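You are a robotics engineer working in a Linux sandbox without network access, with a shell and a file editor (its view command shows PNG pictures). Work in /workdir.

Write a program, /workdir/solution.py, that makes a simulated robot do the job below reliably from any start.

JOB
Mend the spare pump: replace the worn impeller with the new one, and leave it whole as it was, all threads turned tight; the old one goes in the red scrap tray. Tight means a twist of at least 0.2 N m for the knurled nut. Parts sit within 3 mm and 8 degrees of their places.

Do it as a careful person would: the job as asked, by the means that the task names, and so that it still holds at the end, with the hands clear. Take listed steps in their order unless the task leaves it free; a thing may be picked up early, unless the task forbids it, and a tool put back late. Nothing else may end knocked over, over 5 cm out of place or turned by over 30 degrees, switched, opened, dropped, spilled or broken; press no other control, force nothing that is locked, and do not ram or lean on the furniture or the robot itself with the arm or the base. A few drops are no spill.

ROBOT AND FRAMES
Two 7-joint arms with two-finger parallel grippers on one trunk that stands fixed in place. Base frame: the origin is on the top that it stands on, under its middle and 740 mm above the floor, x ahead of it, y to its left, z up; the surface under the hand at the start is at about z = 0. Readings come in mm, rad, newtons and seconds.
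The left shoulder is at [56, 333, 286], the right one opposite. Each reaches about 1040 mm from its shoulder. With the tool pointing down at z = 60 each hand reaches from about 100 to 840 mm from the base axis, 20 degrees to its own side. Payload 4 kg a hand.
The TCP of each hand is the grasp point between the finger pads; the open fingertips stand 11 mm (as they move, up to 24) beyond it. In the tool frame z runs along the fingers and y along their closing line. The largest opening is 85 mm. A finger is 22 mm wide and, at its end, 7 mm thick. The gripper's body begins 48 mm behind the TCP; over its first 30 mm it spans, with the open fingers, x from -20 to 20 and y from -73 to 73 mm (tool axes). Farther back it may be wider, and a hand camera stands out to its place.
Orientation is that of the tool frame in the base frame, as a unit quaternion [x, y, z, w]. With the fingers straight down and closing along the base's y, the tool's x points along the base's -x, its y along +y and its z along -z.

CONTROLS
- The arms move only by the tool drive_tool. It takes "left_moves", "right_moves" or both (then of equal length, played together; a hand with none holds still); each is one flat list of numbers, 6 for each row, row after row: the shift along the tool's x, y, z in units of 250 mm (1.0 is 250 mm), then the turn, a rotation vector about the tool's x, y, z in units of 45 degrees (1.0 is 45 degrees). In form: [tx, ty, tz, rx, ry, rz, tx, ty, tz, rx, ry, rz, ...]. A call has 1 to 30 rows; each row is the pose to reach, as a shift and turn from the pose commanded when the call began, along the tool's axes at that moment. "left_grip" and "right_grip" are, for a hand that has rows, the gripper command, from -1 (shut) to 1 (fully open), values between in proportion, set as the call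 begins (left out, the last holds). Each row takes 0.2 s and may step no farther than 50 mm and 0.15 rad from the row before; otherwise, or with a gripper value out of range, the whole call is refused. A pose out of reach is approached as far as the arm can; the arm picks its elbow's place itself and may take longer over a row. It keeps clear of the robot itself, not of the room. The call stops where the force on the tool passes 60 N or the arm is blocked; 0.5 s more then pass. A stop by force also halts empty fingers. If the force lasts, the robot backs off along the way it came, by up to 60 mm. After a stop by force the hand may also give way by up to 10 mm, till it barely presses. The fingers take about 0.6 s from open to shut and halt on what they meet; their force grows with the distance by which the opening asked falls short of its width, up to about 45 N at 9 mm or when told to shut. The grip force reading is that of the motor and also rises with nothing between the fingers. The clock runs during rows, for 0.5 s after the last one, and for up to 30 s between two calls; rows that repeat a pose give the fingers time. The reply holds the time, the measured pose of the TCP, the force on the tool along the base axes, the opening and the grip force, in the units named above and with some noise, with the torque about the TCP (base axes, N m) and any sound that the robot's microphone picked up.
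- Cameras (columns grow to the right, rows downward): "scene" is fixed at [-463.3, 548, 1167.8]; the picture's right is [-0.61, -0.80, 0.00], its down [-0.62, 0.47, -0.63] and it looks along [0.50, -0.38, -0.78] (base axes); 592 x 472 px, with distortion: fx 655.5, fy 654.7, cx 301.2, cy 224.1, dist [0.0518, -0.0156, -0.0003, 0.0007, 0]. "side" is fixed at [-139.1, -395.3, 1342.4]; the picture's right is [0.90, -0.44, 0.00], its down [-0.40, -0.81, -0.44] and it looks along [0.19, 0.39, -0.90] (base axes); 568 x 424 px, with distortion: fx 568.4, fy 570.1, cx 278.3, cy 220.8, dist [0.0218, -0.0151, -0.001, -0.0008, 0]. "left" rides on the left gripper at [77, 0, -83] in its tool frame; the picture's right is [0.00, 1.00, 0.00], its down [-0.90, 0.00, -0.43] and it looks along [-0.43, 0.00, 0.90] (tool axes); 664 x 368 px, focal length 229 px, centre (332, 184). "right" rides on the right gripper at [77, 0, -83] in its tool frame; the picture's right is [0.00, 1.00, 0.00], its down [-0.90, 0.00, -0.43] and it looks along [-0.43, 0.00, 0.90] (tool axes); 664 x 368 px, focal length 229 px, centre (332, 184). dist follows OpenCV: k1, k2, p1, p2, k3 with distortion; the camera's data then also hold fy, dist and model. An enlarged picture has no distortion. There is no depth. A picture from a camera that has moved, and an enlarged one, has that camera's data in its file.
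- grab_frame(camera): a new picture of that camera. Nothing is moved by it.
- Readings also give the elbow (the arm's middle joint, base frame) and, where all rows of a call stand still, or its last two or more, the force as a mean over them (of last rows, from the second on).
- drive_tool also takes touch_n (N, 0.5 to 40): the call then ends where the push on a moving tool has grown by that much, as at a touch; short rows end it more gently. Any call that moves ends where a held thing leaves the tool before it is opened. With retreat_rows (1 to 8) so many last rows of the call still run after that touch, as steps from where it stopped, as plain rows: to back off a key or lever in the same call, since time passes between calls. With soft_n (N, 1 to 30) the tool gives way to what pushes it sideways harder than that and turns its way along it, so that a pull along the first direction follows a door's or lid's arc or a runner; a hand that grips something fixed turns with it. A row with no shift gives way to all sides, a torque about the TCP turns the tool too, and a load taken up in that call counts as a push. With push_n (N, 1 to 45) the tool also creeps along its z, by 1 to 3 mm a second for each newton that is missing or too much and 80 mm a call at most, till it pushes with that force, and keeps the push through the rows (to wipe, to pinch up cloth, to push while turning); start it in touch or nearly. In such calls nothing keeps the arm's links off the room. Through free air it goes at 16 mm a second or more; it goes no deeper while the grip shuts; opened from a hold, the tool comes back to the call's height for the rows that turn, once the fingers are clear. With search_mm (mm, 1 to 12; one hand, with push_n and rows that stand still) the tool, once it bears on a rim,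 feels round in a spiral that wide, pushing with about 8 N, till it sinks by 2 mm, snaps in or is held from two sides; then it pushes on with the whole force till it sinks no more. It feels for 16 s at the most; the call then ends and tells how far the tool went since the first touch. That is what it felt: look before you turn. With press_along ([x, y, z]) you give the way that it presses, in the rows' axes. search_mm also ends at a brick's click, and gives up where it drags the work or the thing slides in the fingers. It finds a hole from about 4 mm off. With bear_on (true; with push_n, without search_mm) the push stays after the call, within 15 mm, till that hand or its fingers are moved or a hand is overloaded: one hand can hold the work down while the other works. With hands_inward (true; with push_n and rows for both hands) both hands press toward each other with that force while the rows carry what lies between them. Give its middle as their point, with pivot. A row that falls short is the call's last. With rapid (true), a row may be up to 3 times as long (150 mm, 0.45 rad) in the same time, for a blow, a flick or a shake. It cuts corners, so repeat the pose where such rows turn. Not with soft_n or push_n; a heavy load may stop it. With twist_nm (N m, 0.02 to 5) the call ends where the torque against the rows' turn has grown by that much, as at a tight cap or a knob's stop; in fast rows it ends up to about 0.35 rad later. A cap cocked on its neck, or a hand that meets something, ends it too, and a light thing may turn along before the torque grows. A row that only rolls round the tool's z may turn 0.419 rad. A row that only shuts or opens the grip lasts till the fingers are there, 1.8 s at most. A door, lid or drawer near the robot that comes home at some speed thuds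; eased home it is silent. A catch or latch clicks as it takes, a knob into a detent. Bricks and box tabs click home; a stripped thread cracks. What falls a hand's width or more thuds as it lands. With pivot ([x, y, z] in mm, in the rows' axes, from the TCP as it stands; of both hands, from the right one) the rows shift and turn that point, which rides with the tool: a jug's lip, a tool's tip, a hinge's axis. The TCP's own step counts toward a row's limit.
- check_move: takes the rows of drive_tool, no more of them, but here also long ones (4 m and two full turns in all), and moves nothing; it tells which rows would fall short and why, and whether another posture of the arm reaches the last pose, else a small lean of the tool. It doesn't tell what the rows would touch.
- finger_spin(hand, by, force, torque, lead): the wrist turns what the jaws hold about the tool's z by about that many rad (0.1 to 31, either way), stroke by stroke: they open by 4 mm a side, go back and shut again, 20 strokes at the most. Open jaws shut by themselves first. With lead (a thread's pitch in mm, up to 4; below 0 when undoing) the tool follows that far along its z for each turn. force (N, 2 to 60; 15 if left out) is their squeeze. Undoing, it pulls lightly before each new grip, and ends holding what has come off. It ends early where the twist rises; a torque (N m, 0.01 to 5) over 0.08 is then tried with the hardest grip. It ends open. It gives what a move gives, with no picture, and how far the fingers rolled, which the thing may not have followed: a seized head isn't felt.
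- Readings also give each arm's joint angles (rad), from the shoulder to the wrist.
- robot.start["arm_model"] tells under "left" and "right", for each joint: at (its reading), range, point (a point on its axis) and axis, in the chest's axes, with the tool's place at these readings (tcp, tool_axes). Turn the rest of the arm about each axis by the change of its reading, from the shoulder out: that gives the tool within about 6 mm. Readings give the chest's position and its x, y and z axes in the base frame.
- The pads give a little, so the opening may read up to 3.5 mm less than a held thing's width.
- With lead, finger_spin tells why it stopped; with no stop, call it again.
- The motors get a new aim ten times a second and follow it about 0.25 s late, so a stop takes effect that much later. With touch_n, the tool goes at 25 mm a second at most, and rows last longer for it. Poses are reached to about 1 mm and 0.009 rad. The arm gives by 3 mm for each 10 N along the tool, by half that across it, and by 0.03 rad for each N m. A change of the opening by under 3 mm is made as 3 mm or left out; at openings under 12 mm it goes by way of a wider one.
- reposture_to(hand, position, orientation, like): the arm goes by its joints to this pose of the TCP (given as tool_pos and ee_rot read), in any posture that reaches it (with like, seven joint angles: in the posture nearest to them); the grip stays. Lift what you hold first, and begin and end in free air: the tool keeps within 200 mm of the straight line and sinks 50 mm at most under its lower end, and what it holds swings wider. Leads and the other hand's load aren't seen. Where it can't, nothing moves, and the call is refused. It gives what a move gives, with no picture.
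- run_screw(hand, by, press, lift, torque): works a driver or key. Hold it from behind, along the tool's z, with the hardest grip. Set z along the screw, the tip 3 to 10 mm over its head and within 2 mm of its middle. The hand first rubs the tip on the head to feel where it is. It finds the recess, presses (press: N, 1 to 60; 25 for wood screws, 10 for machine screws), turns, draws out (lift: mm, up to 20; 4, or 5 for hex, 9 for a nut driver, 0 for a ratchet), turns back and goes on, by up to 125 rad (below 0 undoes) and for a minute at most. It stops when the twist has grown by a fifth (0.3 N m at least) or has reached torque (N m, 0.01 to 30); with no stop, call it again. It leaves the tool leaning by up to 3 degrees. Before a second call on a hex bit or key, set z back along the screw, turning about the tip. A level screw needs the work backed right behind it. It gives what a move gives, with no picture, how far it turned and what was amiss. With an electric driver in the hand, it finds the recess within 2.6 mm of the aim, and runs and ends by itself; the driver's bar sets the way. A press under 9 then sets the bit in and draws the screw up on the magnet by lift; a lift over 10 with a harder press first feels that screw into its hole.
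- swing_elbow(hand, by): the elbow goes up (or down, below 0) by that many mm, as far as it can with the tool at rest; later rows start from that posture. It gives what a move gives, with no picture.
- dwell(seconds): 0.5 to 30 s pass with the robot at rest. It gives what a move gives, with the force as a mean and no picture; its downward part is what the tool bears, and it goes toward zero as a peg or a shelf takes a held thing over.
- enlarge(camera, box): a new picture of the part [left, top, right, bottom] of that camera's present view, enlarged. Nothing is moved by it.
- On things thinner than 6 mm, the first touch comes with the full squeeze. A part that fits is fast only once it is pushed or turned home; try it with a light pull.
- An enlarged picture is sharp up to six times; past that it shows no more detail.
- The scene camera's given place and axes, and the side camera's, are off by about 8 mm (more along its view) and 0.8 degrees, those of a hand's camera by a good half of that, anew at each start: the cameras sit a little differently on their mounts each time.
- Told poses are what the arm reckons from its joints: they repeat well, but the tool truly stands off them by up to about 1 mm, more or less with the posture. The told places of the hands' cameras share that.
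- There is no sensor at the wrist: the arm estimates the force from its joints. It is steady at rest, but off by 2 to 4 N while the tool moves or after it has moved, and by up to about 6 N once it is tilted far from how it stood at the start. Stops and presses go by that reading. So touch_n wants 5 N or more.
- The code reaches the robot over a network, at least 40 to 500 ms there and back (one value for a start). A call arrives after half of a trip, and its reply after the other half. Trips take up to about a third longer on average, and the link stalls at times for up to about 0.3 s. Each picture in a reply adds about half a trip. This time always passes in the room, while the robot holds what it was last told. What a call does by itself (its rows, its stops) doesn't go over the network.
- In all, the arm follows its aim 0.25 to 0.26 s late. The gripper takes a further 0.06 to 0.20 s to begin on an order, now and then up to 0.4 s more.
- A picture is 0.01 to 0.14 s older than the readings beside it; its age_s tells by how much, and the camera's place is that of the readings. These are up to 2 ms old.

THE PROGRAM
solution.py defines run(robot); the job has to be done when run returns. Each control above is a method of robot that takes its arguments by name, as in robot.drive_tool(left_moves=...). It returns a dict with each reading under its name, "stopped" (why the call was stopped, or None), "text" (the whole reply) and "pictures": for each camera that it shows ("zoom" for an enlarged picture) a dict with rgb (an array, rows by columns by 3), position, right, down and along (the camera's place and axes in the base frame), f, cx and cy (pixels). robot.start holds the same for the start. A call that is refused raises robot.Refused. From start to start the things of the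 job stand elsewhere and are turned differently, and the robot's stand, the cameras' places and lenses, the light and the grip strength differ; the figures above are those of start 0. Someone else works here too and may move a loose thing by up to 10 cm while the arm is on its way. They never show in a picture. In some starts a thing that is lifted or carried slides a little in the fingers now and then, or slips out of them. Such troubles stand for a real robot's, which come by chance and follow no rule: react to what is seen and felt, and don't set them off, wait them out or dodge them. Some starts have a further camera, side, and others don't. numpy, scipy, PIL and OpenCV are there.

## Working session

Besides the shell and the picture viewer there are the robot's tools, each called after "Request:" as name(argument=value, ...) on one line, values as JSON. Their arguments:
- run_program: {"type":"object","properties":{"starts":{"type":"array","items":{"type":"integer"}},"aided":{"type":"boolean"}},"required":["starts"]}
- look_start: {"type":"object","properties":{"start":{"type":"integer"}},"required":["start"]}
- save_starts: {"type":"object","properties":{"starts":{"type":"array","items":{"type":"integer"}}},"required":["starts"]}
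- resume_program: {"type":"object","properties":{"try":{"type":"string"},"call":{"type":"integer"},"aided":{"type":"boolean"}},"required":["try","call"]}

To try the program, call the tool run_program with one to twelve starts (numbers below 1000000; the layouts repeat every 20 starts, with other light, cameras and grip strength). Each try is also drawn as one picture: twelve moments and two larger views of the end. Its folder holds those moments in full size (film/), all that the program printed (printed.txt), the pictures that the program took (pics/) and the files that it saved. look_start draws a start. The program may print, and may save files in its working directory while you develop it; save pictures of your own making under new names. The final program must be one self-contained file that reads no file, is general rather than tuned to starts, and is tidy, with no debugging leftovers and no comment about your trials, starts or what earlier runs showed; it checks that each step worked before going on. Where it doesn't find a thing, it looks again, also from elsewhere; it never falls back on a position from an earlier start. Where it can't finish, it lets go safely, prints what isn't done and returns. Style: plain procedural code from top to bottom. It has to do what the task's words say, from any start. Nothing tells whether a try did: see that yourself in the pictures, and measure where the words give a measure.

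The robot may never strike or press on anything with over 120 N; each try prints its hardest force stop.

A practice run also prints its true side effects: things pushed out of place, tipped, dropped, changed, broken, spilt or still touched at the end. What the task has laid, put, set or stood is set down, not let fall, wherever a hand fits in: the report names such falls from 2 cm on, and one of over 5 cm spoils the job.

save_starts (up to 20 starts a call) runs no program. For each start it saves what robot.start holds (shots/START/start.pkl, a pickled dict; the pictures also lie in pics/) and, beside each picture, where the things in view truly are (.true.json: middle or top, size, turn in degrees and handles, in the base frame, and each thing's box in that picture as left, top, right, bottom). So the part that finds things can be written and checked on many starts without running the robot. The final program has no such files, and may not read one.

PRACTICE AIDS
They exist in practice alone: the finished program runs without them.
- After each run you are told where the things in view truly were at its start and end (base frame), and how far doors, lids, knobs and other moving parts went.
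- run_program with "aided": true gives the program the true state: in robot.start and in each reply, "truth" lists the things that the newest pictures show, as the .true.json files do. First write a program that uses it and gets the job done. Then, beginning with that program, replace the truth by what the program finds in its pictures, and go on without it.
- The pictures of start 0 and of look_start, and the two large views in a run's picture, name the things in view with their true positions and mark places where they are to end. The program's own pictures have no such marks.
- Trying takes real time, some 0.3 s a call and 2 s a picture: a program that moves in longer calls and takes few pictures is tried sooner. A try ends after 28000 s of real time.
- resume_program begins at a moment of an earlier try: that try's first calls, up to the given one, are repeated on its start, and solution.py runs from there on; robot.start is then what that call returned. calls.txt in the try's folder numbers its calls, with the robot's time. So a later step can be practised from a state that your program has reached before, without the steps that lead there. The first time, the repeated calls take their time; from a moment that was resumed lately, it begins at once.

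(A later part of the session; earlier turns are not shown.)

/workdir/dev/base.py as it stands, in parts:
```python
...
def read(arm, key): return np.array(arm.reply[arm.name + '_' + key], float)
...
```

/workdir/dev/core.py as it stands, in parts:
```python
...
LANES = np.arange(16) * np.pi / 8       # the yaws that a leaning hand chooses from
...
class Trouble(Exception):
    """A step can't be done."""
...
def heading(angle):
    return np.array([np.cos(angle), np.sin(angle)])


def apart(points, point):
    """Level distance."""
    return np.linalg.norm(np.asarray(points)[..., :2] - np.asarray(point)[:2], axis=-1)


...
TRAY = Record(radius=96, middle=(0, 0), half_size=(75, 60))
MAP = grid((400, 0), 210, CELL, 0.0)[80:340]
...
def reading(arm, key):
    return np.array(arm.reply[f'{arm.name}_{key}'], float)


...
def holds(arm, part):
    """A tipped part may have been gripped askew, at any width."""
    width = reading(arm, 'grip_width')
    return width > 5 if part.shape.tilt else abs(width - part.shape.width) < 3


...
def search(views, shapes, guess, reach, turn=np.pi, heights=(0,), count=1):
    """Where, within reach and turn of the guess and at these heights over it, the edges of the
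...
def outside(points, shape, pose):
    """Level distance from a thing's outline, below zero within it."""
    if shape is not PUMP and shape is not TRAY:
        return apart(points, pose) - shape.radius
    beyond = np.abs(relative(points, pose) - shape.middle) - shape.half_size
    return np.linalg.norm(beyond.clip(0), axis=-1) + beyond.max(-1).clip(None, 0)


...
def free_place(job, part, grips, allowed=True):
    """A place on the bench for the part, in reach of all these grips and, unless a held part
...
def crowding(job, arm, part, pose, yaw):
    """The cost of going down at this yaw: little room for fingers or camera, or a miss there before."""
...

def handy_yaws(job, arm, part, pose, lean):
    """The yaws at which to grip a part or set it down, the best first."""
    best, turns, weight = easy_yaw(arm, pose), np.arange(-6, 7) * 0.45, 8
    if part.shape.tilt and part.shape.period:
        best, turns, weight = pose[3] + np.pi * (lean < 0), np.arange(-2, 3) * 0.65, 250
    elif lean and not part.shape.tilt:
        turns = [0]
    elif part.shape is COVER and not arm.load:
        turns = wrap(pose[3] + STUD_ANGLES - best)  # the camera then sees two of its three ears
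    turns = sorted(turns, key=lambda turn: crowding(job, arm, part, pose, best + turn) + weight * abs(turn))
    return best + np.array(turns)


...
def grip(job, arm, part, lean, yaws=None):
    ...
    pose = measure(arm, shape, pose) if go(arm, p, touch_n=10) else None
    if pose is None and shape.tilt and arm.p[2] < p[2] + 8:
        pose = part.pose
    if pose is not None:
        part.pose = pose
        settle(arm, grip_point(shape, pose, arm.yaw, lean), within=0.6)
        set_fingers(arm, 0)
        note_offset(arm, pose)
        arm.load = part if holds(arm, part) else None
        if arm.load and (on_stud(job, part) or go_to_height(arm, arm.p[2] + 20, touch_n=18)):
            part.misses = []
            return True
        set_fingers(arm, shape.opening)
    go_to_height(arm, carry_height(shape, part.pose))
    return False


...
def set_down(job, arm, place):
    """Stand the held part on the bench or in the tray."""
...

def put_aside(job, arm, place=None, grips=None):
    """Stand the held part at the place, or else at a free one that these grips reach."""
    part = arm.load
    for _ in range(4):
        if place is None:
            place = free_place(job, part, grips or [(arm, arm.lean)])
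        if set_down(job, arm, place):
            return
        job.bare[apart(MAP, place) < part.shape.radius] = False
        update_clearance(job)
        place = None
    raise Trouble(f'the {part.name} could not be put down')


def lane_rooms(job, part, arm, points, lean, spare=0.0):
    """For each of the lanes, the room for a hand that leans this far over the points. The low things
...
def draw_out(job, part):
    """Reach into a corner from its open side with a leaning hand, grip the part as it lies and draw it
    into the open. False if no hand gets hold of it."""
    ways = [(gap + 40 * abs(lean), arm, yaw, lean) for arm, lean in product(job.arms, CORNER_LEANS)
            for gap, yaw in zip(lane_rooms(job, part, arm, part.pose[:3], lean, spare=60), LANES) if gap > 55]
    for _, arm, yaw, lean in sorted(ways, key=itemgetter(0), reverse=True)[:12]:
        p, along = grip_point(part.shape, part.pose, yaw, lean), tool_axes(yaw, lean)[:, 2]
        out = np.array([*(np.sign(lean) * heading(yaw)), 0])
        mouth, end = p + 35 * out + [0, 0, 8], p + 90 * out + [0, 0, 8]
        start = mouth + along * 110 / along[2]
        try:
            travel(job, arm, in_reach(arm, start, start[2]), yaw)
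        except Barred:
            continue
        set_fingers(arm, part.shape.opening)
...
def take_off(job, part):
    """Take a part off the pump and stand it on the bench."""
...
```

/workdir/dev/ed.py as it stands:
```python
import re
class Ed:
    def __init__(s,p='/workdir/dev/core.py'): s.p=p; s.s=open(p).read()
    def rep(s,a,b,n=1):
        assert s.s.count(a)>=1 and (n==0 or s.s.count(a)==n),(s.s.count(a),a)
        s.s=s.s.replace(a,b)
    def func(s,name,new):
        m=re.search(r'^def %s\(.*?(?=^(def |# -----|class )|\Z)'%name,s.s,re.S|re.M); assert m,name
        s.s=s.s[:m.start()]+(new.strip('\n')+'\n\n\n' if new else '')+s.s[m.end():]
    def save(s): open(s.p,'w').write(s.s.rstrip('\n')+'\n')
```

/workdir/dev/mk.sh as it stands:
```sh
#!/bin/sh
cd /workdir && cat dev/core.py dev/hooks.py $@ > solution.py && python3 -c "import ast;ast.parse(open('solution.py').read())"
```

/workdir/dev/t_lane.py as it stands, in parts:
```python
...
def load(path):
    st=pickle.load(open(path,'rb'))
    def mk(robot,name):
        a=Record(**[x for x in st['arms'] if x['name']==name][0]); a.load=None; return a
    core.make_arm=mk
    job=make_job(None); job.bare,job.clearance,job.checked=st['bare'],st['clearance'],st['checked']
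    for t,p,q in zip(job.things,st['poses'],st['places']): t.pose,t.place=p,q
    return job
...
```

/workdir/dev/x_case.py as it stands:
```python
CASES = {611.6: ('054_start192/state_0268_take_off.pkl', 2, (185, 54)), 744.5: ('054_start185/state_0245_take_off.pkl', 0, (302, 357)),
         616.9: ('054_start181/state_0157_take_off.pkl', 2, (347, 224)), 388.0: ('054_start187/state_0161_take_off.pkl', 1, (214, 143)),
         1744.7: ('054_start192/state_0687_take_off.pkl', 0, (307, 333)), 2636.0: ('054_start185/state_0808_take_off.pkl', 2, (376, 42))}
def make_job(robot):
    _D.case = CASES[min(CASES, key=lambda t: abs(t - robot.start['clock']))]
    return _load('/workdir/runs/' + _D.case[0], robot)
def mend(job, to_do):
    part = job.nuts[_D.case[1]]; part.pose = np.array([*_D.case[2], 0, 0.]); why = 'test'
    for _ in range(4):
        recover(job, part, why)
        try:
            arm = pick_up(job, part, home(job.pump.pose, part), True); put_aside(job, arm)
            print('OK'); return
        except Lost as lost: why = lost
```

View /workdir/runs/059_start182/film.png

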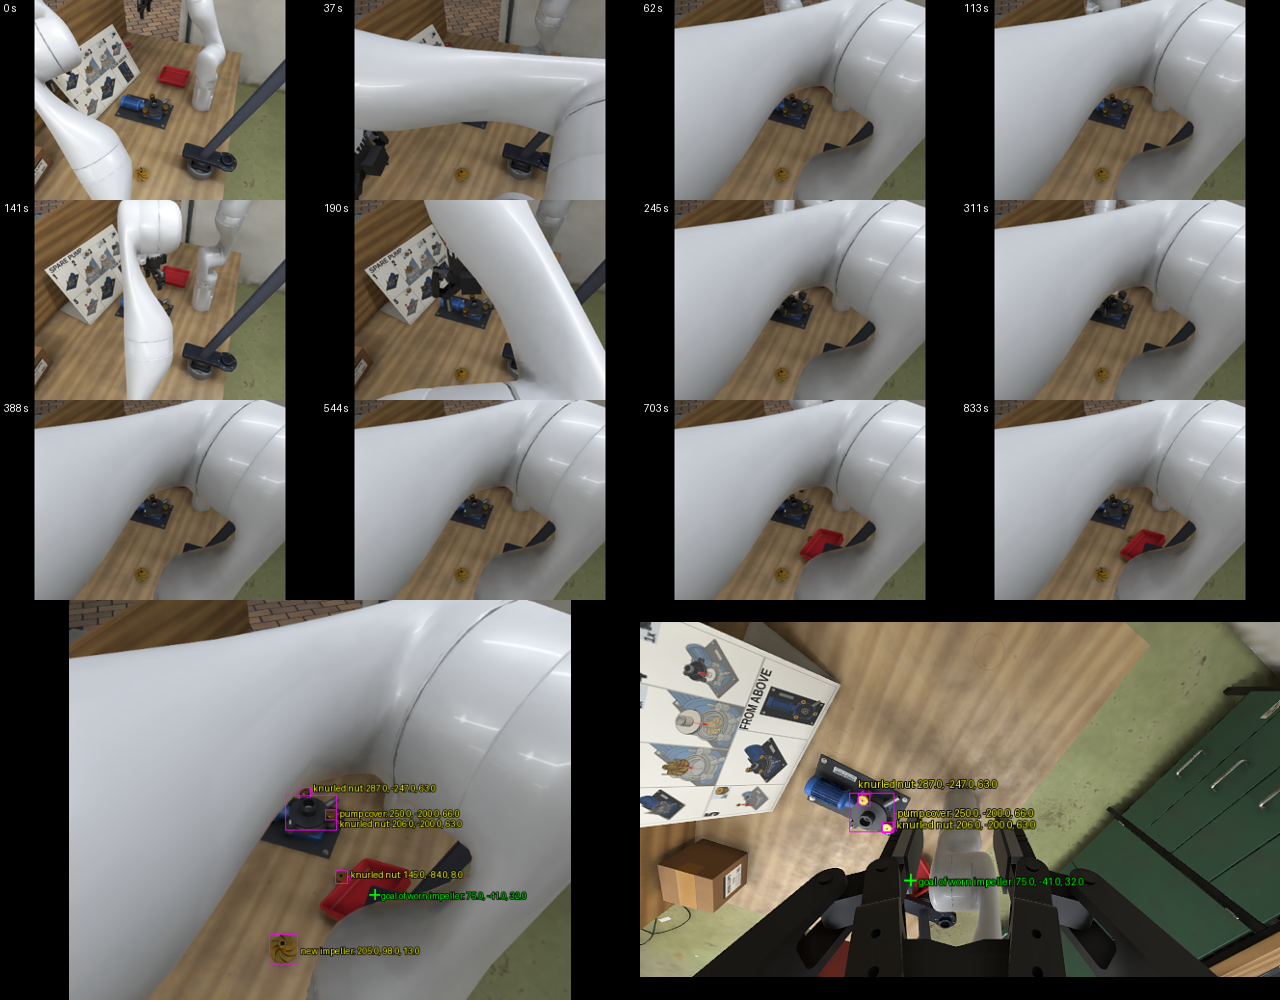

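```bash
cd /workdir; python3 - <<'E'
import glob,re,collections,numpy as np
W=collections.defaultdict(list)
for f in sorted(glob.glob('runs/0[2-5]*/log.txt')):
    L=open(f).read().split('\n'); name=None; tilt=False
    for i,l in enumerate(L):
        m=re.search(r'> grip \w+ (.*?) (-?[\d.]+)',l)
        if m: name=m.group(1); tilt=False
        if 'fit ' in l: tilt=bool(re.search(r'fit \w+/',l))
        if '< grip True' in l and not tilt:
            w=re.search(r' w([\d.]+)',L[i-1])
            if w: W[name].append((float(w.group(1)),f[5:17]))
for k,v in W.items():
    a=np.array([x[0] for x in v]); print(k,len(a),np.percentile(a,[0,1,50,99,100]).round(1),sorted(v)[-5:],sorted(v)[:3])
E
grep -E "PLANT|draw_out|turn_up|< grip|! |inspect.*3 ->" runs/059_start192/log.txt | sed -E 's/  +/ /g' | cut -c1-150 | head -60
```

```text
None 1052 [15.5 15.5 25.6 34.9 35.2] [(34.9, '051_start188'), (34.9, '051_start188'), (35.0, '046_start177'), (35.0, '046_start177'), (35.2, '034_start147')] [(15.5, '026_start50/'), (15.5, '026_start69/'), (15.5, '026_start69/')]
 76 187.6 < grip True
 139 328.9 < grip True
 152 353.2 PLANT tray [193.2 54.0]
 168 412.4 inspect knurled nut [192.2 54.3] 3 -> 0.67 0.0 [192.3 54.3 -0.0 0.0] true [192.0 54.0 0.0 137.0] 0 6s
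 174 431.5 < grip False
 180 441.6 < grip False
 186 454.1 < grip False
 186 454.1 > draw_out knurled nut
 204 501.7 < draw_out True
 218 534.0 < grip True
 234 556.0 < grip True
 247 586.6 PLANT tray [219.8 -94.0]
 263 651.0 inspect knurled nut [219.9 -94.3] 3 -> 0.19 0.0 [220.2 -94.5 0.0 0.0] true [220.0 -94.0 0.0 -15.0] 0 5s
 272 681.2 inspect knurled nut [219.9 -94.3] 3 -> 0.69 0.0 [220.2 -94.7 0.0 0.0] true [220.0 -94.0 0.0 -15.0] 0 5s
 278 699.6 < grip False
 287 717.1 < grip True
 311 758.5 < grip True
 325 782.7 PLANT pump [168.9 172.0]
 341 840.6 inspect knurled nut [172.2 160.8] 3 -> 0.30 0.7 [172.6 161.7 4.0 -62.8] true [172.0 161.0 0.0 99.0] 180 5s
 350 871.9 inspect knurled nut [172.2 160.8] 3 -> 0.64 3.1 [172.4 160.2 0.0 -0.0] true [172.0 161.0 0.0 99.0] 180 5s
 350 871.9 > turn_up knurled nut
 359 900.4 < grip False
 359 900.4 < turn_up True
 375 956.5 inspect knurled nut [172.1 160.5] 3 -> 0.31 1.6 [174.1 158.9 2.0 -29.0] true [172.0 161.0 0.0 99.0] 180 5s
 384 988.2 inspect knurled nut [172.1 160.5] 3 -> 0.65 3.1 [172.4 160.2 0.0 0.0] true [172.0 161.0 0.0 99.0] 180 6s
 384 988.2 > turn_up knurled nut
 391 1014.4 ! grip Lost('the knurled nut is not where it was')
 391 1014.4 ! turn_up Lost('the knurled nut is not where it was')
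 407 1073.7 inspect knurled nut [172.3 160.4] 3 -> 0.31 1.6 [173.5 158.9 2.0 -30.3] true [172.0 161.0 0.0 99.0] 180 6s
 416 1105.6 inspect knurled nut [172.3 160.4] 3 -> 0.65 3.1 [172.4 160.2 0.0 0.0] true [172.0 161.0 0.0 99.0] 180 5s
 416 1105.6 > draw_out knurled nut
 443 1178.2 < draw_out False
 443 1178.2 > turn_up knurled nut
 452 1200.8 < grip False
 452 1200.8 < turn_up True
 468 1260.7 inspect knurled nut [172.2 160.7] 3 -> 0.29 1.6 [173.3 159.3 2.0 -31.4] true [172.0 161.0 0.0 99.0] 180 6s
 477 1292.8 inspect knurled nut [172.2 160.7] 3 -> 0.64 3.1 [172.3 160.2 -0.0 0.0] true [172.0 161.0 0.0 99.0] 180 5s
 477 1292.8 > turn_up knurled nut
 486 1321.6 < grip False
 486 1321.6 < turn_up True
 502 1380.1 inspect knurled nut [172.1 160.4] 3 -> 0.31 0.0 [172.8 159.8 2.0 0.0] true [172.0 161.0 0.0 99.0] 180 5s
 511 1411.4 inspect knurled nut [172.1 160.4] 3 -> 0.64 3.1 [172.5 160.3 0.0 0.0] true [172.0 161.0 0.0 99.0] 180 5s
 511 1411.4 > turn_up knurled nut
 518 1435.8 ! grip Lost('the knurled nut is not where it was')
 518 1435.8 ! turn_up Lost('the knurled nut is not where it was')
 534 1495.4 inspect knurled nut [172.1 160.5] 3 -> 0.30 1.6 [174.0 159.1 2.0 -28.3] true [172.0 161.0 0.0 99.0] 180 4s
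 543 1525.9 inspect knurled nut [172.1 160.5] 3 -> 0.63 3.1 [172.3 160.2 0.0 0.0] true [172.0 161.0 0.0 99.0] 180 5s
 543 1525.9 > draw_out knurled nut
 570 1598.7 < draw_out False
 570 1598.7 > turn_up knurled nut
 579 1620.8 < grip False
 579 1620.8 < turn_up True
 595 1678.2 inspect knurled nut [171.8 160.9] 3 -> 0.29 1.6 [173.7 159.3 2.0 -29.9] true [172.0 161.0 0.0 99.0] 180 5s
 604 1709.4 inspect knurled nut [171.8 160.9] 3 -> 0.64 3.1 [172.4 160.3 0.0 0.0] true [172.0 161.0 0.0 99.0] 180 5s
 604 1709.4 > turn_up knurled nut
 613 1738.0 < grip False
 613 1738.0 < turn_up True
 629 1796.0 inspect knurled nut [172.0 160.5] 3 -> 0.30 1.6 [173.8 158.8 2.0 -29.2] true [172.0 161.0 0.0 99.0] 180 4s
 638 1826.5 inspect knurled nut [172.0 160.5] 3 -> 0.63 3.1 [172.4 160.2 0.0 0.0] true [172.0 161.0 0.0 99.0] 180 5s
 638 1826.5 > turn_up knurled nut
```

```bash
cd /workdir/dev; python3 - <<'E'
from ed import Ed
e=Ed()
e.func('holds','''def holds(arm, part, wider=3.0):
    """A tipped part may have been gripped askew, at any width."""
    width = reading(arm, 'grip_width')
    return width > 5 if part.shape.tilt else -3 < width - part.shape.width < wider
''')
e.rep("arm.load = part if holds(arm, part) else None","arm.load = part if holds(arm, part, wider=1.5) else None",1)
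e.rep('''def handy_yaws(job, arm, part, pose, lean):''','''def astride(job, shape, pose, yaw):
    """Whether a finger would come down across the tray's wall from the part, and take the tray along."""
    line = pose[:2] + np.outer([-1, 0, 1], heading(yaw + np.pi / 2)) * (shape.opening / 2 + 4)
    return pose[2] < 25 and len(set(outside(line, TRAY, job.tray.pose) < 0)) > 1


def handy_yaws(job, arm, part, pose, lean):''',1)
e.rep("""    turns = sorted(turns, key=lambda turn: crowding(job, arm, part, pose, best + turn) + weight * abs(turn))
    return best + np.array(turns)
""","""    turns = sorted(turns, key=lambda turn: crowding(job, arm, part, pose, best + turn) + weight * abs(turn))
    return [best + turn for turn in turns if not astride(job, part.shape, pose, best + turn)]
""",1)
e.rep("""            for gap, yaw in zip(lane_rooms(job, part, arm, part.pose[:3], lean, spare=60), LANES) if gap > 55]
""","""            for gap, yaw in zip(lane_rooms(job, part, arm, part.pose[:3], lean, spare=60), LANES)
            if gap > 55 and not astride(job, part.shape, part.pose, yaw)]
""",1)
e.func('put_aside','''def put_aside(job, arm, place=None, grips=None):
    """Stand the held part at the place, or else at a free one that these grips reach."""
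    part, allowed = arm.load, True
    for _ in range(4):
        if place is None:
            place = free_place(job, part, grips or [(arm, arm.lean)], allowed)
        if set_down(job, arm, place):
            return
        allowed &= apart(MAP, place) > part.shape.radius + 80
        place = None
    raise Trouble(f'the {part.name} could not be put down')
''')
e.save()
E
cd ..; sed -n '/^def put_aside/,/^def lane_rooms/p' dev/core.py | head -3; grep -E "PLANT|draw_out|turn_up|< grip|! " runs/059_start185/log.txt | sed -E 's/  +/ /g' | cut -c1-90 | tr '\n' ';' ; echo; grep -E "PLANT|draw_out|turn_up|< grip|! " runs/059_start187/log.txt | sed -E 's/  +/ /g' | cut -c1-90 | tr '\n' ';'
```

```text
def put_aside(job, arm, place=None, grips=None):
    """Stand the held part at the place, or else at a free one that these grips reach."""
    part, allowed = arm.load, True
 80 213.9 < grip True; 147 370.9 < grip True; 160 398.1 PLANT tray [182.2 6.0]; 182 481.1 < grip False; 188 492.7 < grip False; 194 506.6 < grip False; 194 506.6 > draw_out knurled nut; 212 558.6 < draw_out True; 226 593.4 < grip True; 251 642.4 < grip True; 264 671.4 PLANT tray [ 215.4 -142.0]; 288 758.2 < grip False; 294 770.0 < grip False; 300 784.1 < grip False; 300 784.1 > draw_out knurled nut; 319 827.1 < draw_out True; 336 864.1 < grip True; 352 891.4 < grip True; 365 919.0 PLANT pump [171.0 121.1]; 409 1127.5 ! grip Lost('the knurled nut is not where it was'); 409 1127.5 ! pick_up Lost('the knurled nut is not where it was'); 609 1971.2 > turn_up knurled nut; 623 2012.9 < grip False; 623 2012.9 < turn_up True; 672 2236.6 > draw_out knurled nut; 688 2300.9 < draw_out True; 716 2392.4 < grip True; 735 2421.8 < grip True; 746 2446.1 PLANT dead; 768 2533.8 > turn_up knurled nut; 785 2588.0 < grip True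; 795 2615.0 < turn_up True; 811 2676.3 > turn_up knurled nut; 821 2707.3 < grip True; 831 2733.0 < turn_up True; 863 2831.1 < grip True; 888 2891.7 < grip True;
 99 238.3 < grip True; 169 389.4 < grip True; 192 438.9 < grip False; 196 443.6 ! grip Lost('the knurled nut is not where it was'); 196 443.6 ! pick_up Lost('the knurled nut is not where it was'); 222 532.9 < grip True; 235 559.5 PLANT pump [206.9 106.7]; 270 677.7 < grip True; 289 706.5 < grip True;
```

```bash
cd /workdir; ls runs/059_start182/state* runs/059_start192/state*; python3 - <<'E'
import glob,re
s=open('dev/x_case.py').read()
f=sorted(glob.glob('runs/059_start182/state_*take_off.pkl'))[0][5:]
s=re.sub(r"CASES = \{.*?\}\n","CASES = {405.4: ('%s', 0, (224, -542))}\n"%f,s,flags=re.S)
open('dev/x_case.py','w').write(s)
E
cat dev/x_case.py | head -3; grep -m2 "> take_off\|> pick_up" runs/059_start182/log.txt; python3 -c "
import pickle,glob
st=pickle.load(open(sorted(glob.glob('runs/059_start182/state_*take_off.pkl'))[0],'rb')); print([p.round() for p in st['poses'][-3:]])"; dev/mk.sh dev/x_case.py
```

```text
runs/059_start182/state_0083_locate_work.pkl
runs/059_start182/state_0147_take_off.pkl
runs/059_start182/state_0330_end.pkl
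runs/059_start192/state_0068_locate_work.pkl
runs/059_start192/state_0131_take_off.pkl
runs/059_start192/state_1349_end.pkl
CASES = {405.4: ('059_start182/state_0147_take_off.pkl', 0, (224, -542))}
def make_job(robot):
    _D.case = CASES[min(CASES, key=lambda t: abs(t - robot.start['clock']))]
  83  219.3  > take_off  knurled nut
 147  360.1  > pick_up  knurled nut [224.0 -572.0 0.0 0.0] True
[array([144., -84.,   0.,  -2.]), array([ 207., -199.,   56.,    0.]), array([ 288., -246.,   56.,    0.])]
```

Request:
resume_program(try="059_start182", call=172, aided=true)

```text
start 182: the program ran to its end; ended at 583 s after 69 calls; force stops 0; side effects: none; picture: runs/060_start182/film.png
truly, at the start (base frame, mm): new impeller middle [205.0, 98.0, 13.0], turned -63.0 degrees; wear plate middle [260.0, -200.0, 53.0], turned -90.0 degrees; pump cover middle [250.0, -200.0, 66.0], turned -90.0 degrees; knurled nut middle [287.0, -247.0, 63.0], turned -90.0 degrees; knurled nut middle [287.0, -153.0, 63.0], turned -90.0 degrees; knurled nut middle [206.0, -200.0, 63.0], turned -90.0 degrees; worn impeller middle [260.0, -200.0, 45.0], turned -90.0 degrees; red scrap tray top [240.0, -470.0, 4.0], turned -90.0 degrees; leaflet middle [568.0, -264.0, 133.0], turned -100.0 degrees; thread tape middle [620.0, -680.0, 8.0], turned -90.0 degrees; parts box middle [610.0, 240.0, 58.0], turned -85.0 degrees; scrap tray middle [240.0, -470.0, 15.0], turned -90.0 degrees
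truly, at the end (base frame, mm): new impeller middle [205.0, 98.0, 13.0], turned -63.0 degrees; wear plate middle [260.0, -200.0, 53.0], turned -90.0 degrees; pump cover middle [250.0, -200.0, 66.0], turned -90.0 degrees; knurled nut middle [287.0, -247.0, 63.0], turned -90.0 degrees; knurled nut middle [144.0, -83.0, 8.0], turned 58.0 degrees; knurled nut middle [206.0, -200.0, 63.0], turned -90.0 degrees; worn impeller middle [260.0, -200.0, 45.0], turned -90.0 degrees; red scrap tray top [240.0, -470.0, 4.0], turned -90.0 degrees
Searching, since test.
OK
Not done: open the pump; scrap the worn impeller; put in the new impeller; put back the wear plate and the cover; tighten the nuts
calls 69 clock 583.3
```

```bash
cd /workdir; cp dev/core.py dev/core_v14.py; dev/mk.sh; python3 -m pyflakes dev/core.py 2>&1 | head; awk 'length>120' dev/core.py | wc -l; cat dev/brief.py | head -30
```

```text
python3.13: No module named pyflakes
0
import sys,glob,re,collections
for r in sys.argv[1:]:
  for d in sorted(glob.glob('/workdir/runs/'+r)):
    ev=[]
    for l in open(d+'/log.txt'):
        t=l.split()
        if len(t)<4 or not t[0].isdigit(): continue
        b=' '.join(t[2:])
        if b.startswith('!') and 'Lost' in b: ev.append(t[0]+':SLIP')
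        elif b.startswith('< ') and b.endswith('False') and t[3]!='recognise': ev.append(t[0]+':'+t[3])
        elif b.startswith('> find') or b.startswith('> recover'): ev.append(t[0]+':'+t[3]+'-'+t[-1])
        elif b.startswith('REFUSED'): ev.append(t[0]+':ref')
        elif 'search_mm' in b: ev.append(t[0]+':search')
        elif re.search(r'sound|heard|crack|thud|left the',b): ev.append(t[0]+':SOUND')
        elif 'passed its limit' in b or 'blocked' in b: ev.append(t[0]+':STOP')
    print(d.split('/')[-1],' '.join(ev))
```

Request:
run_program(starts=[192,194,189,190,191,193,195,196,197,198], aided=true)

```text
start 192: the program ran to its end; ended at 1589 s after 807 calls; force stops 0; side effects: none; picture: runs/061_start192/film.png
truly, at the start (base frame, mm): new impeller middle [292.0, 443.0, 13.0], turned 56.0 degrees; wear plate middle [210.0, 250.0, 53.0], turned -90.0 degrees; pump cover middle [200.0, 250.0, 66.0], turned -90.0 degrees; knurled nut middle [237.0, 203.0, 63.0], turned -90.0 degrees; knurled nut middle [237.0, 297.0, 63.0], turned -90.0 degrees; knurled nut middle [156.0, 250.0, 63.0], turned -90.0 degrees; worn impeller middle [210.0, 250.0, 45.0], turned -90.0 degrees; red scrap tray top [190.0, -20.0, 4.0], turned -90.0 degrees; parts box middle [560.0, 690.0, 58.0], turned -85.0 degrees; leaflet middle [521.0, 168.0, 133.0], turned -93.0 degrees; scrap tray middle [190.0, -20.0, 15.0], turned -90.0 degrees
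truly, at the end (base frame, mm): new impeller middle [211.0, 249.0, 45.0], turned -90.0 degrees; wear plate middle [211.0, 250.0, 53.0], turned -90.0 degrees; pump cover middle [200.0, 250.0, 66.0], turned -90.0 degrees; knurled nut middle [237.0, 203.0, 63.0], turned -5.0 degrees; knurled nut middle [237.0, 297.0, 63.0], turned -66.0 degrees; knurled nut middle [156.0, 250.0, 63.0], turned -51.0 degrees; worn impeller middle [189.0, -18.0, 17.0], turned -98.0 degrees; red scrap tray top [190.0, -20.0, 4.0], turned -90.0 degrees
Searching, since the knurled nut slipped out of the fingers.
The pump is mended.
calls 806 clock 1589.4

start 194: the program ran to its end; ended at 1651 s after 769 calls; force stops 0; side effects: none; picture: runs/061_start194/film.png
truly, at the start (base frame, mm): new impeller middle [266.0, 219.0, 13.0], turned -166.0 degrees; wear plate middle [210.0, 50.0, 53.0], turned -90.0 degrees; pump cover middle [200.0, 50.0, 66.0], turned -90.0 degrees; knurled nut middle [237.0, 3.0, 63.0], turned -90.0 degrees; knurled nut middle [237.0, 97.0, 63.0], turned -90.0 degrees; knurled nut middle [156.0, 50.0, 63.0], turned -90.0 degrees; worn impeller middle [210.0, 50.0, 45.0], turned -90.0 degrees; red scrap tray top [190.0, -220.0, 4.0], turned -90.0 degrees; leaflet middle [500.0, -39.0, 133.0], turned -99.0 degrees; parts box middle [560.0, 490.0, 58.0], turned -85.0 degrees; scrap tray middle [190.0, -220.0, 15.0], turned -90.0 degrees
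truly, at the end (base frame, mm): new impeller middle [210.0, 50.0, 45.0], turned 180.0 degrees; wear plate middle [210.0, 50.0, 53.0], turned -85.0 degrees; pump cover middle [215.0, 58.0, 66.0], turned 150.0 degrees; knurled nut middle [237.0, 3.0, 63.0], turned -4.0 degrees; knurled nut middle [237.0, 97.0, 63.0], turned -73.0 degrees; knurled nut middle [156.0, 50.0, 63.0], turned -13.0 degrees; worn impeller middle [192.0, -222.0, 17.0], turned -105.0 degrees; red scrap tray top [190.0, -220.0, 4.0], turned -90.0 degrees
Searching, since the pump cover slipped out of the fingers.
Searching, since the knurled nut is not where it was.
The pump is mended.
calls 769 clock 1650.9

start 189: the program ran to its end; ended at 1355 s after 695 calls; force stops 0; side effects: none; picture: runs/061_start189/film.png
truly, at the start (base frame, mm): new impeller middle [297.0, 102.0, 13.0], turned 48.0 degrees; wear plate middle [325.0, -170.0, 53.0], turned -45.0 degrees; pump cover middle [318.0, -177.0, 66.0], turned -45.0 degrees; knurled nut middle [377.0, -184.0, 63.0], turned -45.0 degrees; knurled nut middle [311.0, -118.0, 63.0], turned -45.0 degrees; knurled nut middle [287.0, -208.0, 63.0], turned -45.0 degrees; worn impeller middle [325.0, -170.0, 45.0], turned -45.0 degrees; red scrap tray top [502.0, -375.0, 4.0], turned -45.0 degrees; leaflet middle [573.0, -28.0, 133.0], turned -55.0 degrees; scrap tray middle [502.0, -375.0, 15.0], turned -45.0 degrees
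truly, at the end (base frame, mm): new impeller middle [326.0, -170.0, 45.0], turned 45.0 degrees; wear plate middle [326.0, -169.0, 53.0], turned -45.0 degrees; pump cover middle [319.0, -176.0, 66.0], turned -45.0 degrees; knurled nut middle [377.0, -184.0, 63.0], turned 50.0 degrees; knurled nut middle [311.0, -118.0, 63.0], turned 16.0 degrees; knurled nut middle [287.0, -208.0, 63.0], turned -180.0 degrees; worn impeller middle [510.0, -368.0, 17.0], turned -81.0 degrees; red scrap tray top [502.0, -375.0, 4.0], turned -45.0 degrees; parts box middle [262.0, 389.0, 58.0], turned -40.0 degrees
The pump is mended.
calls 695 clock 1355.1

start 190: the program ran to its end; ended at 1437 s after 691 calls; force stops 0; side effects: none; picture: runs/061_start190/film.png
truly, at the start (base frame, mm): new impeller middle [199.0, 274.0, 13.0], turned 133.0 degrees; wear plate middle [210.0, 50.0, 53.0], turned -90.0 degrees; pump cover middle [200.0, 50.0, 66.0], turned -90.0 degrees; knurled nut middle [237.0, 3.0, 63.0], turned -90.0 degrees; knurled nut middle [237.0, 97.0, 63.0], turned -90.0 degrees; knurled nut middle [156.0, 50.0, 63.0], turned -90.0 degrees; worn impeller middle [210.0, 50.0, 45.0], turned -90.0 degrees; red scrap tray top [190.0, -220.0, 4.0], turned -90.0 degrees; leaflet middle [499.0, 160.0, 133.0], turned -90.0 degrees; parts box middle [560.0, 490.0, 58.0], turned -85.0 degrees; scrap tray middle [190.0, -220.0, 15.0], turned -90.0 degrees
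truly, at the end (base frame, mm): new impeller middle [211.0, 50.0, 45.0], turned 90.0 degrees; wear plate middle [210.0, 50.0, 53.0], turned -90.0 degrees; pump cover middle [201.0, 50.0, 66.0], turned -90.0 degrees; knurled nut middle [237.0, 3.0, 63.0], turned -47.0 degrees; knurled nut middle [237.0, 97.0, 63.0], turned -3.0 degrees; knurled nut middle [156.0, 50.0, 63.0], turned 23.0 degrees; worn impeller middle [191.0, -223.0, 17.0], turned -105.0 degrees; red scrap tray top [190.0, -220.0, 4.0], turned -90.0 degrees
Searching, since the knurled nut is not where it was.
The pump is mended.
calls 691 clock 1437.3

start 191: the program ran to its end; ended at 1457 s after 766 calls; force stops 0; side effects: none; picture: runs/061_start191/film.png
truly, at the start (base frame, mm): new impeller middle [318.0, 496.0, 13.0], turned -111.0 degrees; wear plate middle [210.0, 250.0, 53.0], turned -90.0 degrees; pump cover middle [200.0, 250.0, 66.0], turned -90.0 degrees; knurled nut middle [237.0, 203.0, 63.0], turned -90.0 degrees; knurled nut middle [237.0, 297.0, 63.0], turned -90.0 degrees; knurled nut middle [156.0, 250.0, 63.0], turned -90.0 degrees; worn impeller middle [210.0, 250.0, 45.0], turned -90.0 degrees; red scrap tray top [190.0, -20.0, 4.0], turned -90.0 degrees; parts box middle [560.0, 690.0, 58.0], turned -85.0 degrees; leaflet middle [543.0, 247.0, 133.0], turned -91.0 degrees; scrap tray middle [190.0, -20.0, 15.0], turned -90.0 degrees; thread tape middle [570.0, -230.0, 8.0], turned -90.0 degrees
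truly, at the end (base frame, mm): new impeller middle [211.0, 250.0, 45.0], turned 180.0 degrees; wear plate middle [210.0, 250.0, 53.0], turned -90.0 degrees; pump cover middle [201.0, 250.0, 66.0], turned -90.0 degrees; knurled nut middle [237.0, 203.0, 63.0], turned 12.0 degrees; knurled nut middle [237.0, 297.0, 63.0], turned 7.0 degrees; knurled nut middle [156.0, 250.0, 63.0], turned -47.0 degrees; worn impeller middle [190.0, -18.0, 17.0], turned -98.0 degrees; red scrap tray top [190.0, -20.0, 4.0], turned -90.0 degrees
Searching, since the knurled nut is not where it was.
The pump is mended.
calls 765 clock 1456.9

start 193: the program ran to its end; ended at 1265 s after 657 calls; force stops 0; side effects: none; picture: runs/061_start193/film.png
truly, at the start (base frame, mm): new impeller middle [357.0, 330.0, 13.0], turned 176.0 degrees; wear plate middle [210.0, 50.0, 53.0], turned -90.0 degrees; pump cover middle [200.0, 50.0, 66.0], turned -90.0 degrees; knurled nut middle [237.0, 3.0, 63.0], turned -90.0 degrees; knurled nut middle [237.0, 97.0, 63.0], turned -90.0 degrees; knurled nut middle [156.0, 50.0, 63.0], turned -90.0 degrees; worn impeller middle [210.0, 50.0, 45.0], turned -90.0 degrees; red scrap tray top [190.0, -220.0, 4.0], turned -90.0 degrees; leaflet middle [502.0, 42.0, 133.0], turned -98.0 degrees; parts box middle [560.0, 490.0, 58.0], turned -85.0 degrees; scrap tray middle [190.0, -220.0, 15.0], turned -90.0 degrees
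truly, at the end (base frame, mm): new impeller middle [210.0, 50.0, 45.0], turned 90.0 degrees; wear plate middle [210.0, 50.0, 53.0], turned -85.0 degrees; pump cover middle [200.0, 49.0, 66.0], turned -90.0 degrees; knurled nut middle [237.0, 3.0, 63.0], turned -37.0 degrees; knurled nut middle [237.0, 97.0, 63.0], turned 10.0 degrees; knurled nut middle [156.0, 50.0, 63.0], turned 78.0 degrees; worn impeller middle [190.0, -224.0, 17.0], turned -105.0 degrees; red scrap tray top [190.0, -220.0, 4.0], turned -90.0 degrees
Searching, since the knurled nut slipped out of the fingers.
The pump is mended.
calls 657 clock 1264.9

start 195: the program ran to its end; ended at 1220 s after 667 calls; force stops 0; side effects: none; picture: runs/061_start195/film.png
truly, at the start (base frame, mm): new impeller middle [330.0, 382.0, 13.0], turned 144.0 degrees; wear plate middle [210.0, 50.0, 53.0], turned -90.0 degrees; pump cover middle [200.0, 50.0, 66.0], turned -90.0 degrees; knurled nut middle [237.0, 3.0, 63.0], turned -90.0 degrees; knurled nut middle [237.0, 97.0, 63.0], turned -90.0 degrees; knurled nut middle [156.0, 50.0, 63.0], turned -90.0 degrees; worn impeller middle [210.0, 50.0, 45.0], turned -90.0 degrees; red scrap tray top [190.0, -220.0, 4.0], turned -90.0 degrees; parts box middle [560.0, 490.0, 58.0], turned -85.0 degrees; leaflet middle [533.0, 21.0, 133.0], turned -95.0 degrees
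truly, at the end (base frame, mm): new impeller middle [211.0, 49.0, 45.0], turned 90.0 degrees; wear plate middle [210.0, 50.0, 53.0], turned -90.0 degrees; pump cover middle [201.0, 50.0, 66.0], turned -90.0 degrees; knurled nut middle [237.0, 3.0, 63.0], turned 66.0 degrees; knurled nut middle [237.0, 97.0, 63.0], turned 7.0 degrees; knurled nut middle [156.0, 50.0, 63.0], turned -2.0 degrees; worn impeller middle [191.0, -223.0, 17.0], turned -106.0 degrees; red scrap tray top [190.0, -220.0, 4.0], turned -90.0 degrees
Searching, since the knurled nut is not where it was.
The pump is mended.
calls 667 clock 1220.0

start 196: the program ran to its end; ended at 1277 s after 696 calls; force stops 0; side effects: none; picture: runs/061_start196/film.png
truly, at the start (base frame, mm): new impeller middle [291.0, 234.0, 13.0], turned 106.0 degrees; wear plate middle [210.0, 50.0, 53.0], turned -90.0 degrees; pump cover middle [200.0, 50.0, 66.0], turned -90.0 degrees; knurled nut middle [237.0, 3.0, 63.0], turned -90.0 degrees; knurled nut middle [237.0, 97.0, 63.0], turned -90.0 degrees; knurled nut middle [156.0, 50.0, 63.0], turned -90.0 degrees; worn impeller middle [210.0, 50.0, 45.0], turned -90.0 degrees; red scrap tray top [190.0, -220.0, 4.0], turned -90.0 degrees; leaflet middle [489.0, 32.0, 133.0], turned -88.0 degrees; parts box middle [560.0, 490.0, 58.0], turned -85.0 degrees; scrap tray middle [190.0, -220.0, 15.0], turned -90.0 degrees; thread tape middle [570.0, -430.0, 8.0], turned -90.0 degrees
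truly, at the end (base frame, mm): new impeller middle [210.0, 50.0, 45.0], turned 0.0 degrees; wear plate middle [210.0, 49.0, 53.0], turned -90.0 degrees; pump cover middle [200.0, 50.0, 66.0], turned -90.0 degrees; knurled nut middle [237.0, 3.0, 63.0], turned -4.0 degrees; knurled nut middle [237.0, 97.0, 63.0], turned 48.0 degrees; knurled nut middle [156.0, 50.0, 63.0], turned 1.0 degrees; worn impeller middle [190.0, -224.0, 17.0], turned -105.0 degrees; red scrap tray top [190.0, -220.0, 4.0], turned -90.0 degrees
Searching, since the knurled nut is not where it was.
The pump is mended.
calls 696 clock 1277.2

start 197: the program ran to its end; ended at 1429 s after 737 calls; force stops 0; side effects: none; picture: runs/061_start197/film.png
truly, at the start (base frame, mm): new impeller middle [268.0, 204.0, 13.0], turned 56.0 degrees; wear plate middle [210.0, 50.0, 53.0], turned -90.0 degrees; pump cover middle [200.0, 50.0, 66.0], turned -90.0 degrees; knurled nut middle [237.0, 3.0, 63.0], turned -90.0 degrees; knurled nut middle [237.0, 97.0, 63.0], turned -90.0 degrees; knurled nut middle [156.0, 50.0, 63.0], turned -90.0 degrees; worn impeller middle [210.0, 50.0, 45.0], turned -90.0 degrees; red scrap tray top [190.0, -220.0, 4.0], turned -90.0 degrees; leaflet middle [495.0, -21.0, 133.0], turned -93.0 degrees; scrap tray middle [190.0, -220.0, 15.0], turned -90.0 degrees; thread tape middle [570.0, -430.0, 8.0], turned -90.0 degrees; parts box middle [560.0, 490.0, 58.0], turned -85.0 degrees
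truly, at the end (base frame, mm): new impeller middle [210.0, 50.0, 45.0], turned 90.0 degrees; wear plate middle [210.0, 50.0, 53.0], turned -90.0 degrees; pump cover middle [200.0, 49.0, 66.0], turned -90.0 degrees; knurled nut middle [237.0, 3.0, 63.0], turned -4.0 degrees; knurled nut middle [237.0, 97.0, 63.0], turned 104.0 degrees; knurled nut middle [156.0, 50.0, 63.0], turned -3.0 degrees; worn impeller middle [190.0, -222.0, 17.0], turned -105.0 degrees; red scrap tray top [190.0, -220.0, 4.0], turned -90.0 degrees
Searching, since the knurled nut is not where it was.
The pump is mended.
calls 737 clock 1428.8

start 198: the program ran to its end; ended at 1283 s after 687 calls; force stops 0; side effects: none; picture: runs/061_start198/film.png
truly, at the start (base frame, mm): new impeller middle [75.0, 158.0, 13.0], turned -65.0 degrees; wear plate middle [210.0, 50.0, 53.0], turned -90.0 degrees; pump cover middle [200.0, 50.0, 66.0], turned -90.0 degrees; knurled nut middle [237.0, 3.0, 63.0], turned -90.0 degrees; knurled nut middle [237.0, 97.0, 63.0], turned -90.0 degrees; knurled nut middle [156.0, 50.0, 63.0], turned -90.0 degrees; worn impeller middle [210.0, 50.0, 45.0], turned -90.0 degrees; red scrap tray top [190.0, -220.0, 4.0], turned -90.0 degrees; leaflet middle [537.0, 182.0, 133.0], turned -89.0 degrees; parts box middle [560.0, 490.0, 58.0], turned -85.0 degrees; scrap tray middle [190.0, -220.0, 15.0], turned -90.0 degrees; thread tape middle [570.0, -430.0, 8.0], turned -90.0 degrees
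truly, at the end (base frame, mm): new impeller middle [210.0, 50.0, 45.0], turned 0.0 degrees; wear plate middle [210.0, 51.0, 53.0], turned -90.0 degrees; pump cover middle [201.0, 50.0, 66.0], turned -90.0 degrees; knurled nut middle [237.0, 3.0, 63.0], turned 6.0 degrees; knurled nut middle [237.0, 97.0, 63.0], turned 6.0 degrees; knurled nut middle [156.0, 50.0, 63.0], turned 1.0 degrees; worn impeller middle [191.0, -222.0, 17.0], turned -106.0 degrees; red scrap tray top [190.0, -220.0, 4.0], turned -90.0 degrees
Searching, since the pump cover is not where it was.
The pump is mended.
calls 687 clock 1283.0
```

```bash
cd /workdir; python3 dev/brief.py '061_*'; for r in 190 191 194 195 196 197 198; do echo == $r; grep -B3 -m1 "! grip Lost" runs/061_start$r/log.txt | grep -E "fit|Lost" | sed -E 's/  +/ /g' | cut -c1-170; grep -A40 -m1 "! grip Lost" runs/061_start$r/log.txt | grep inspect | sed -E 's/  +/ /g' | cut -c1-170 | head -2; done
```

```text
061_start189 69:find-tray 352:find-tray
061_start190 64:find-tray 326:find-tray 579:grip 583:SLIP 583:SLIP 583:recover-nut
061_start191 35:ref 53:find-tray 362:find-tray 477:has_sunk 478:search 648:grip 652:SLIP 652:SLIP 652:recover-nut
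061_start192 35:ref 53:find-tray 141:SOUND 141:SLIP 141:recover-nut 430:find-tray 512:has_sunk 513:search
061_start193 64:find-tray 201:SOUND 201:SLIP 201:recover-nut 340:find-tray
061_start194 25:find-impeller 73:find-tray 307:SOUND 307:SLIP 307:recover-cover 400:find-tray 492:grip 496:SLIP 496:SLIP 496:recover-nut
061_start195 64:find-tray 325:find-tray 570:grip 574:SLIP 574:SLIP 574:recover-nut
061_start196 25:find-impeller 73:find-tray 342:find-tray 425:grip 429:SLIP 429:SLIP 429:recover-nut
061_start197 25:find-impeller 73:find-tray 359:find-tray 450:grip 454:SLIP 454:SLIP 454:recover-nut 584:has_sunk 585:search
061_start198 64:find-tray 322:find-tray 381:grip 385:SLIP 385:SLIP 385:recover-cover
== 190
 583 1185.7 fit nut guess [303.6 265.5 0.0 -174.7] -> [303.5 260.8 0.0 -174.7] score 0.07 err [47.5 19.8 0.0 0.0] tilt 0
 583 1185.7 ! grip Lost('the knurled nut is not where it was')
 593 1213.4 inspect knurled nut [303.6 265.5] 1 -> 0.79 0.0 [255.4 240.3 -0.0 -174.7] true [256.0 241.0 0.0 91.0] 0 6s
 602 1254.8 inspect knurled nut [255.4 240.3] 3 -> 0.74 0.0 [255.4 240.5 -0.0 -174.7] true [256.0 241.0 0.0 91.0] 0 4s
== 191
 652 1210.5 fit nut guess [395.7 -108.3 0.0 178.6] -> [375.4 -103.4 0.0 178.6] score 0.15 err [-92.6 38.6 0.0 0.0] tilt 0
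 652 1210.5 ! grip Lost('the knurled nut is not where it was')
 662 1234.4 inspect knurled nut [ 395.7 -108.3] 1 -> 0.89 0.0 [468.4 -142.3 -0.0 178.6] true [468.0 -142.0 0.0 91.0] 0 7s
 668 1266.8 inspect knurled nut [ 468.4 -142.3] 3 -> 0.75 0.0 [468.5 -142.1 0.0 178.6] true [468.0 -142.0 0.0 91.0] 0 4s
== 194
 496 1088.4 fit nut guess [318.1 165.9 0.0 -150.1] -> [299.7 145.8 0.0 -150.1] score 0.06 err [23.7 -99.2 0.0 0.0] tilt 0
 496 1088.4 ! grip Lost('the knurled nut is not where it was')
 506 1114.5 inspect knurled nut [318.1 165.9] 1 -> 0.89 0.0 [275.4 244.3 -0.0 -150.1] true [276.0 245.0 0.0 56.0] 0 8s
 513 1152.5 inspect knurled nut [275.4 244.3] 3 -> 0.77 0.0 [275.7 244.2 -0.0 -150.1] true [276.0 245.0 0.0 56.0] 0 3s
== 195
 574 1030.3 fit nut guess [303.6 -139.7 0.0 -144.6] -> [301.3 -157.3 0.0 -144.6] score 0.08 err [-89.7 -51.3 0.0 0.0] tilt 0
 574 1030.3 ! grip Lost('the knurled nut is not where it was')
 584 1054.6 inspect knurled nut [ 303.6 -139.7] 1 -> 0.90 0.0 [392.1 -105.7 -0.0 -144.6] true [391.0 -106.0 0.0 123.0] 0 8s
 586 1064.8 inspect knurled nut [ 392.1 -105.7] 3 -> 0.87 0.0 [392.6 -105.7 -0.0 -144.6] true [391.0 -106.0 0.0 123.0] 0 2s
== 196
 429 801.3 fit nut guess [252.0 168.9 0.0 -156.6] -> [272.1 170.0 0.0 -156.6] score 0.10 err [-33.9 17.0 0.0 0.0] tilt 0
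 429 801.3 ! grip Lost('the knurled nut is not where it was')
 439 826.0 inspect knurled nut [252.0 168.9] 1 -> 0.93 0.0 [305.9 153.2 -0.0 -156.6] true [306.0 153.0 0.0 118.0] 0 8s
 443 841.2 inspect knurled nut [305.9 153.2] 3 -> 0.74 0.0 [306.1 153.6 -0.0 -156.6] true [306.0 153.0 0.0 118.0] 0 3s
== 197
 454 888.6 fit nut guess [284.3 -63.8 0.0 -177.0] -> [289.6 -44.5 0.0 -177.0] score 0.17 err [9.6 75.5 0.0 0.0] tilt 0
 454 888.6 ! grip Lost('the knurled nut is not where it was')
 465 917.5 inspect knurled nut [284.3 -63.8] 1 -> 0.89 0.0 [335.0 -117.7 -0.0 -177.0] true [335.0 -117.0 0.0 97.0] 0 8s
 469 932.0 inspect knurled nut [ 335.0 -117.7] 3 -> 0.77 0.0 [335.2 -117.7 -0.0 -177.0] true [335.0 -117.0 0.0 97.0] 0 3s
== 198
 385 721.8 fit cover guess [309.7 224.7 -0.0 45.6] -> [295.8 230.8 -0.0 39.1] score 0.16 err [-29.2 -91.4 -0.0 -6.9] tilt 0
 385 721.8 ! grip Lost('the pump cover is not where it was')
 395 748.1 inspect pump cover [309.7 224.7] 1 -> 0.61 0.0 [325.0 323.0 -0.0 45.6] true [324.9 322.2 0.0 46.0] 0 15s
 406 808.8 inspect pump cover [325.0 323.0] 3 -> 0.75 0.0 [323.5 321.5 -0.0 45.6] true [324.9 322.2 0.0 46.0] 0 8s
```

```bash
cd /workdir; grep -E "cover" runs/061_start194/log.txt | sed -E 's/  +/ /g' | cut -c1-175 | head -50
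```

```text
 77 198.0 > free_place pump cover 
 295 662.1 > take_off pump cover
 295 662.1 > grip left pump cover 0.0
 301 670.8 fit cover guess [210.8 50.7 48.0 0.1] -> [210.8 50.7 48.0 0.3] score 0.61 err [0.8 0.7 -0.0 0.3] tilt 0
 303 674.2 fit cover guess [210.8 50.7 48.0 0.3] -> [210.6 50.7 48.0 -0.2] score 0.58 err [0.6 0.7 -0.0 -0.2] tilt 0
 307 683.8 ! set_down Lost('the pump cover slipped out of the fingers')
 307 683.8 > recover pump cover 
 308 685.1 > locate pump cover
 317 708.6 inspect pump cover [271.8 127.0] 1 -> 0.64 0.2 [269.9 149.4 -0.0 -150.3] true [270.6 149.9 1.0 98.0] 8 13s
 323 747.9 inspect pump cover [269.9 149.4] 3 -> 0.70 0.2 [269.9 150.0 2.0 -167.3] true [270.6 149.9 1.0 98.0] 8 9s
 323 747.9 > turn_up pump cover
 323 747.9 > free_place pump cover 
 326 765.5 > grip left pump cover -0.2
 331 777.2 fit cover/0.2 guess [269.9 150.0 2.0 -167.3] -> [269.5 149.6 2.0 -164.0] score 0.72 err [-2.5 9.6 1.0 98.0] tilt 8
 333 781.8 fit cover/0.2 guess [269.5 149.6 2.0 -164.0] -> [269.4 149.9 2.0 -167.5] score 0.68 err [-2.6 9.9 1.0 94.5] tilt 8
 346 808.4 > locate pump cover
 355 832.0 inspect pump cover [360.0 288.0] 1 -> 0.72 0.0 [361.8 288.2 -0.0 0.0] true [360.5 287.4 0.0 -139.0] 0 13s
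 362 874.5 inspect pump cover [361.8 288.2] 3 -> 0.75 0.0 [361.6 288.1 -0.0 0.0] true [360.5 287.4 0.0 -139.0] 0 7s
 456 1028.5 > put_in pump cover
 456 1028.5 > take_off pump cover
 456 1028.5 > pick_up pump cover [210.8 50.7 48.0 0.1]
 456 1028.5 > grip right pump cover 0.0
 460 1034.8 fit cover guess [361.6 288.1 -0.0 0.0] -> [361.1 286.6 -0.0 -19.2] score 0.83 err [0.7 -0.8 -0.0 -0.2] tilt 0
 463 1041.2 fit cover guess [361.1 286.6 -0.0 -19.2] -> [361.2 286.6 -0.0 -19.3] score 0.80 err [0.7 -0.8 -0.0 -0.3] tilt 0
 469 1048.9 > insert right pump cover [210.1 49.3 48.0 0.0]
 473 1054.3 fit cover guess [209.7 48.1 100.3 -0.2] -> [210.1 48.9 100.0 -0.2] score 0.66 z err [0.1 -0.5 -0.0 -0.2] tilt 1
 473 1054.3 fit cover guess [209.7 48.1 95.3 -0.2] -> [210.1 48.8 99.9 -0.2] score 0.65 z err [0.1 -0.5 -0.1 -0.2] tilt 1
 473 1054.3 fit cover guess [209.7 48.1 90.3 -0.2] -> [218.0 43.9 92.3 -2.9] score 0.32 z err [8.0 -5.4 -7.7 -2.9] tilt 1
 473 1054.3 fit cover guess [209.7 48.1 100.3 -0.2] -> [209.9 49.0 100.3 -0.2] score 0.66 err [-0.1 -0.3 0.3 -0.2] tilt 1
 475 1056.8 fit cover guess [209.9 49.7 78.2 -0.2] -> [209.8 49.1 78.0 -0.1] score 0.66 z err [0.8 -0.2 0.0 -0.1] tilt 1
 475 1056.8 fit cover guess [209.9 49.7 73.2 -0.2] -> [209.8 49.1 78.0 -0.1] score 0.66 z err [0.8 -0.3 -0.0 -0.1] tilt 1
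 475 1056.8 fit cover guess [209.9 49.7 68.2 -0.2] -> [212.8 41.7 70.8 2.8] score 0.37 z err [3.8 -7.7 -7.2 2.8] tilt 1
 475 1056.8 fit cover guess [209.9 49.7 78.2 -0.2] -> [209.7 49.2 78.2 -0.1] score 0.66 err [0.7 -0.2 0.2 -0.1] tilt 1
 484 1068.6 fit cover guess [210.1 49.3 48.0 0.0] -> [210.3 49.8 48.0 0.4] score 0.60 err [0.3 0.5 -0.0 0.4] tilt 0
 496 1088.4 > recover knurled nut 
```

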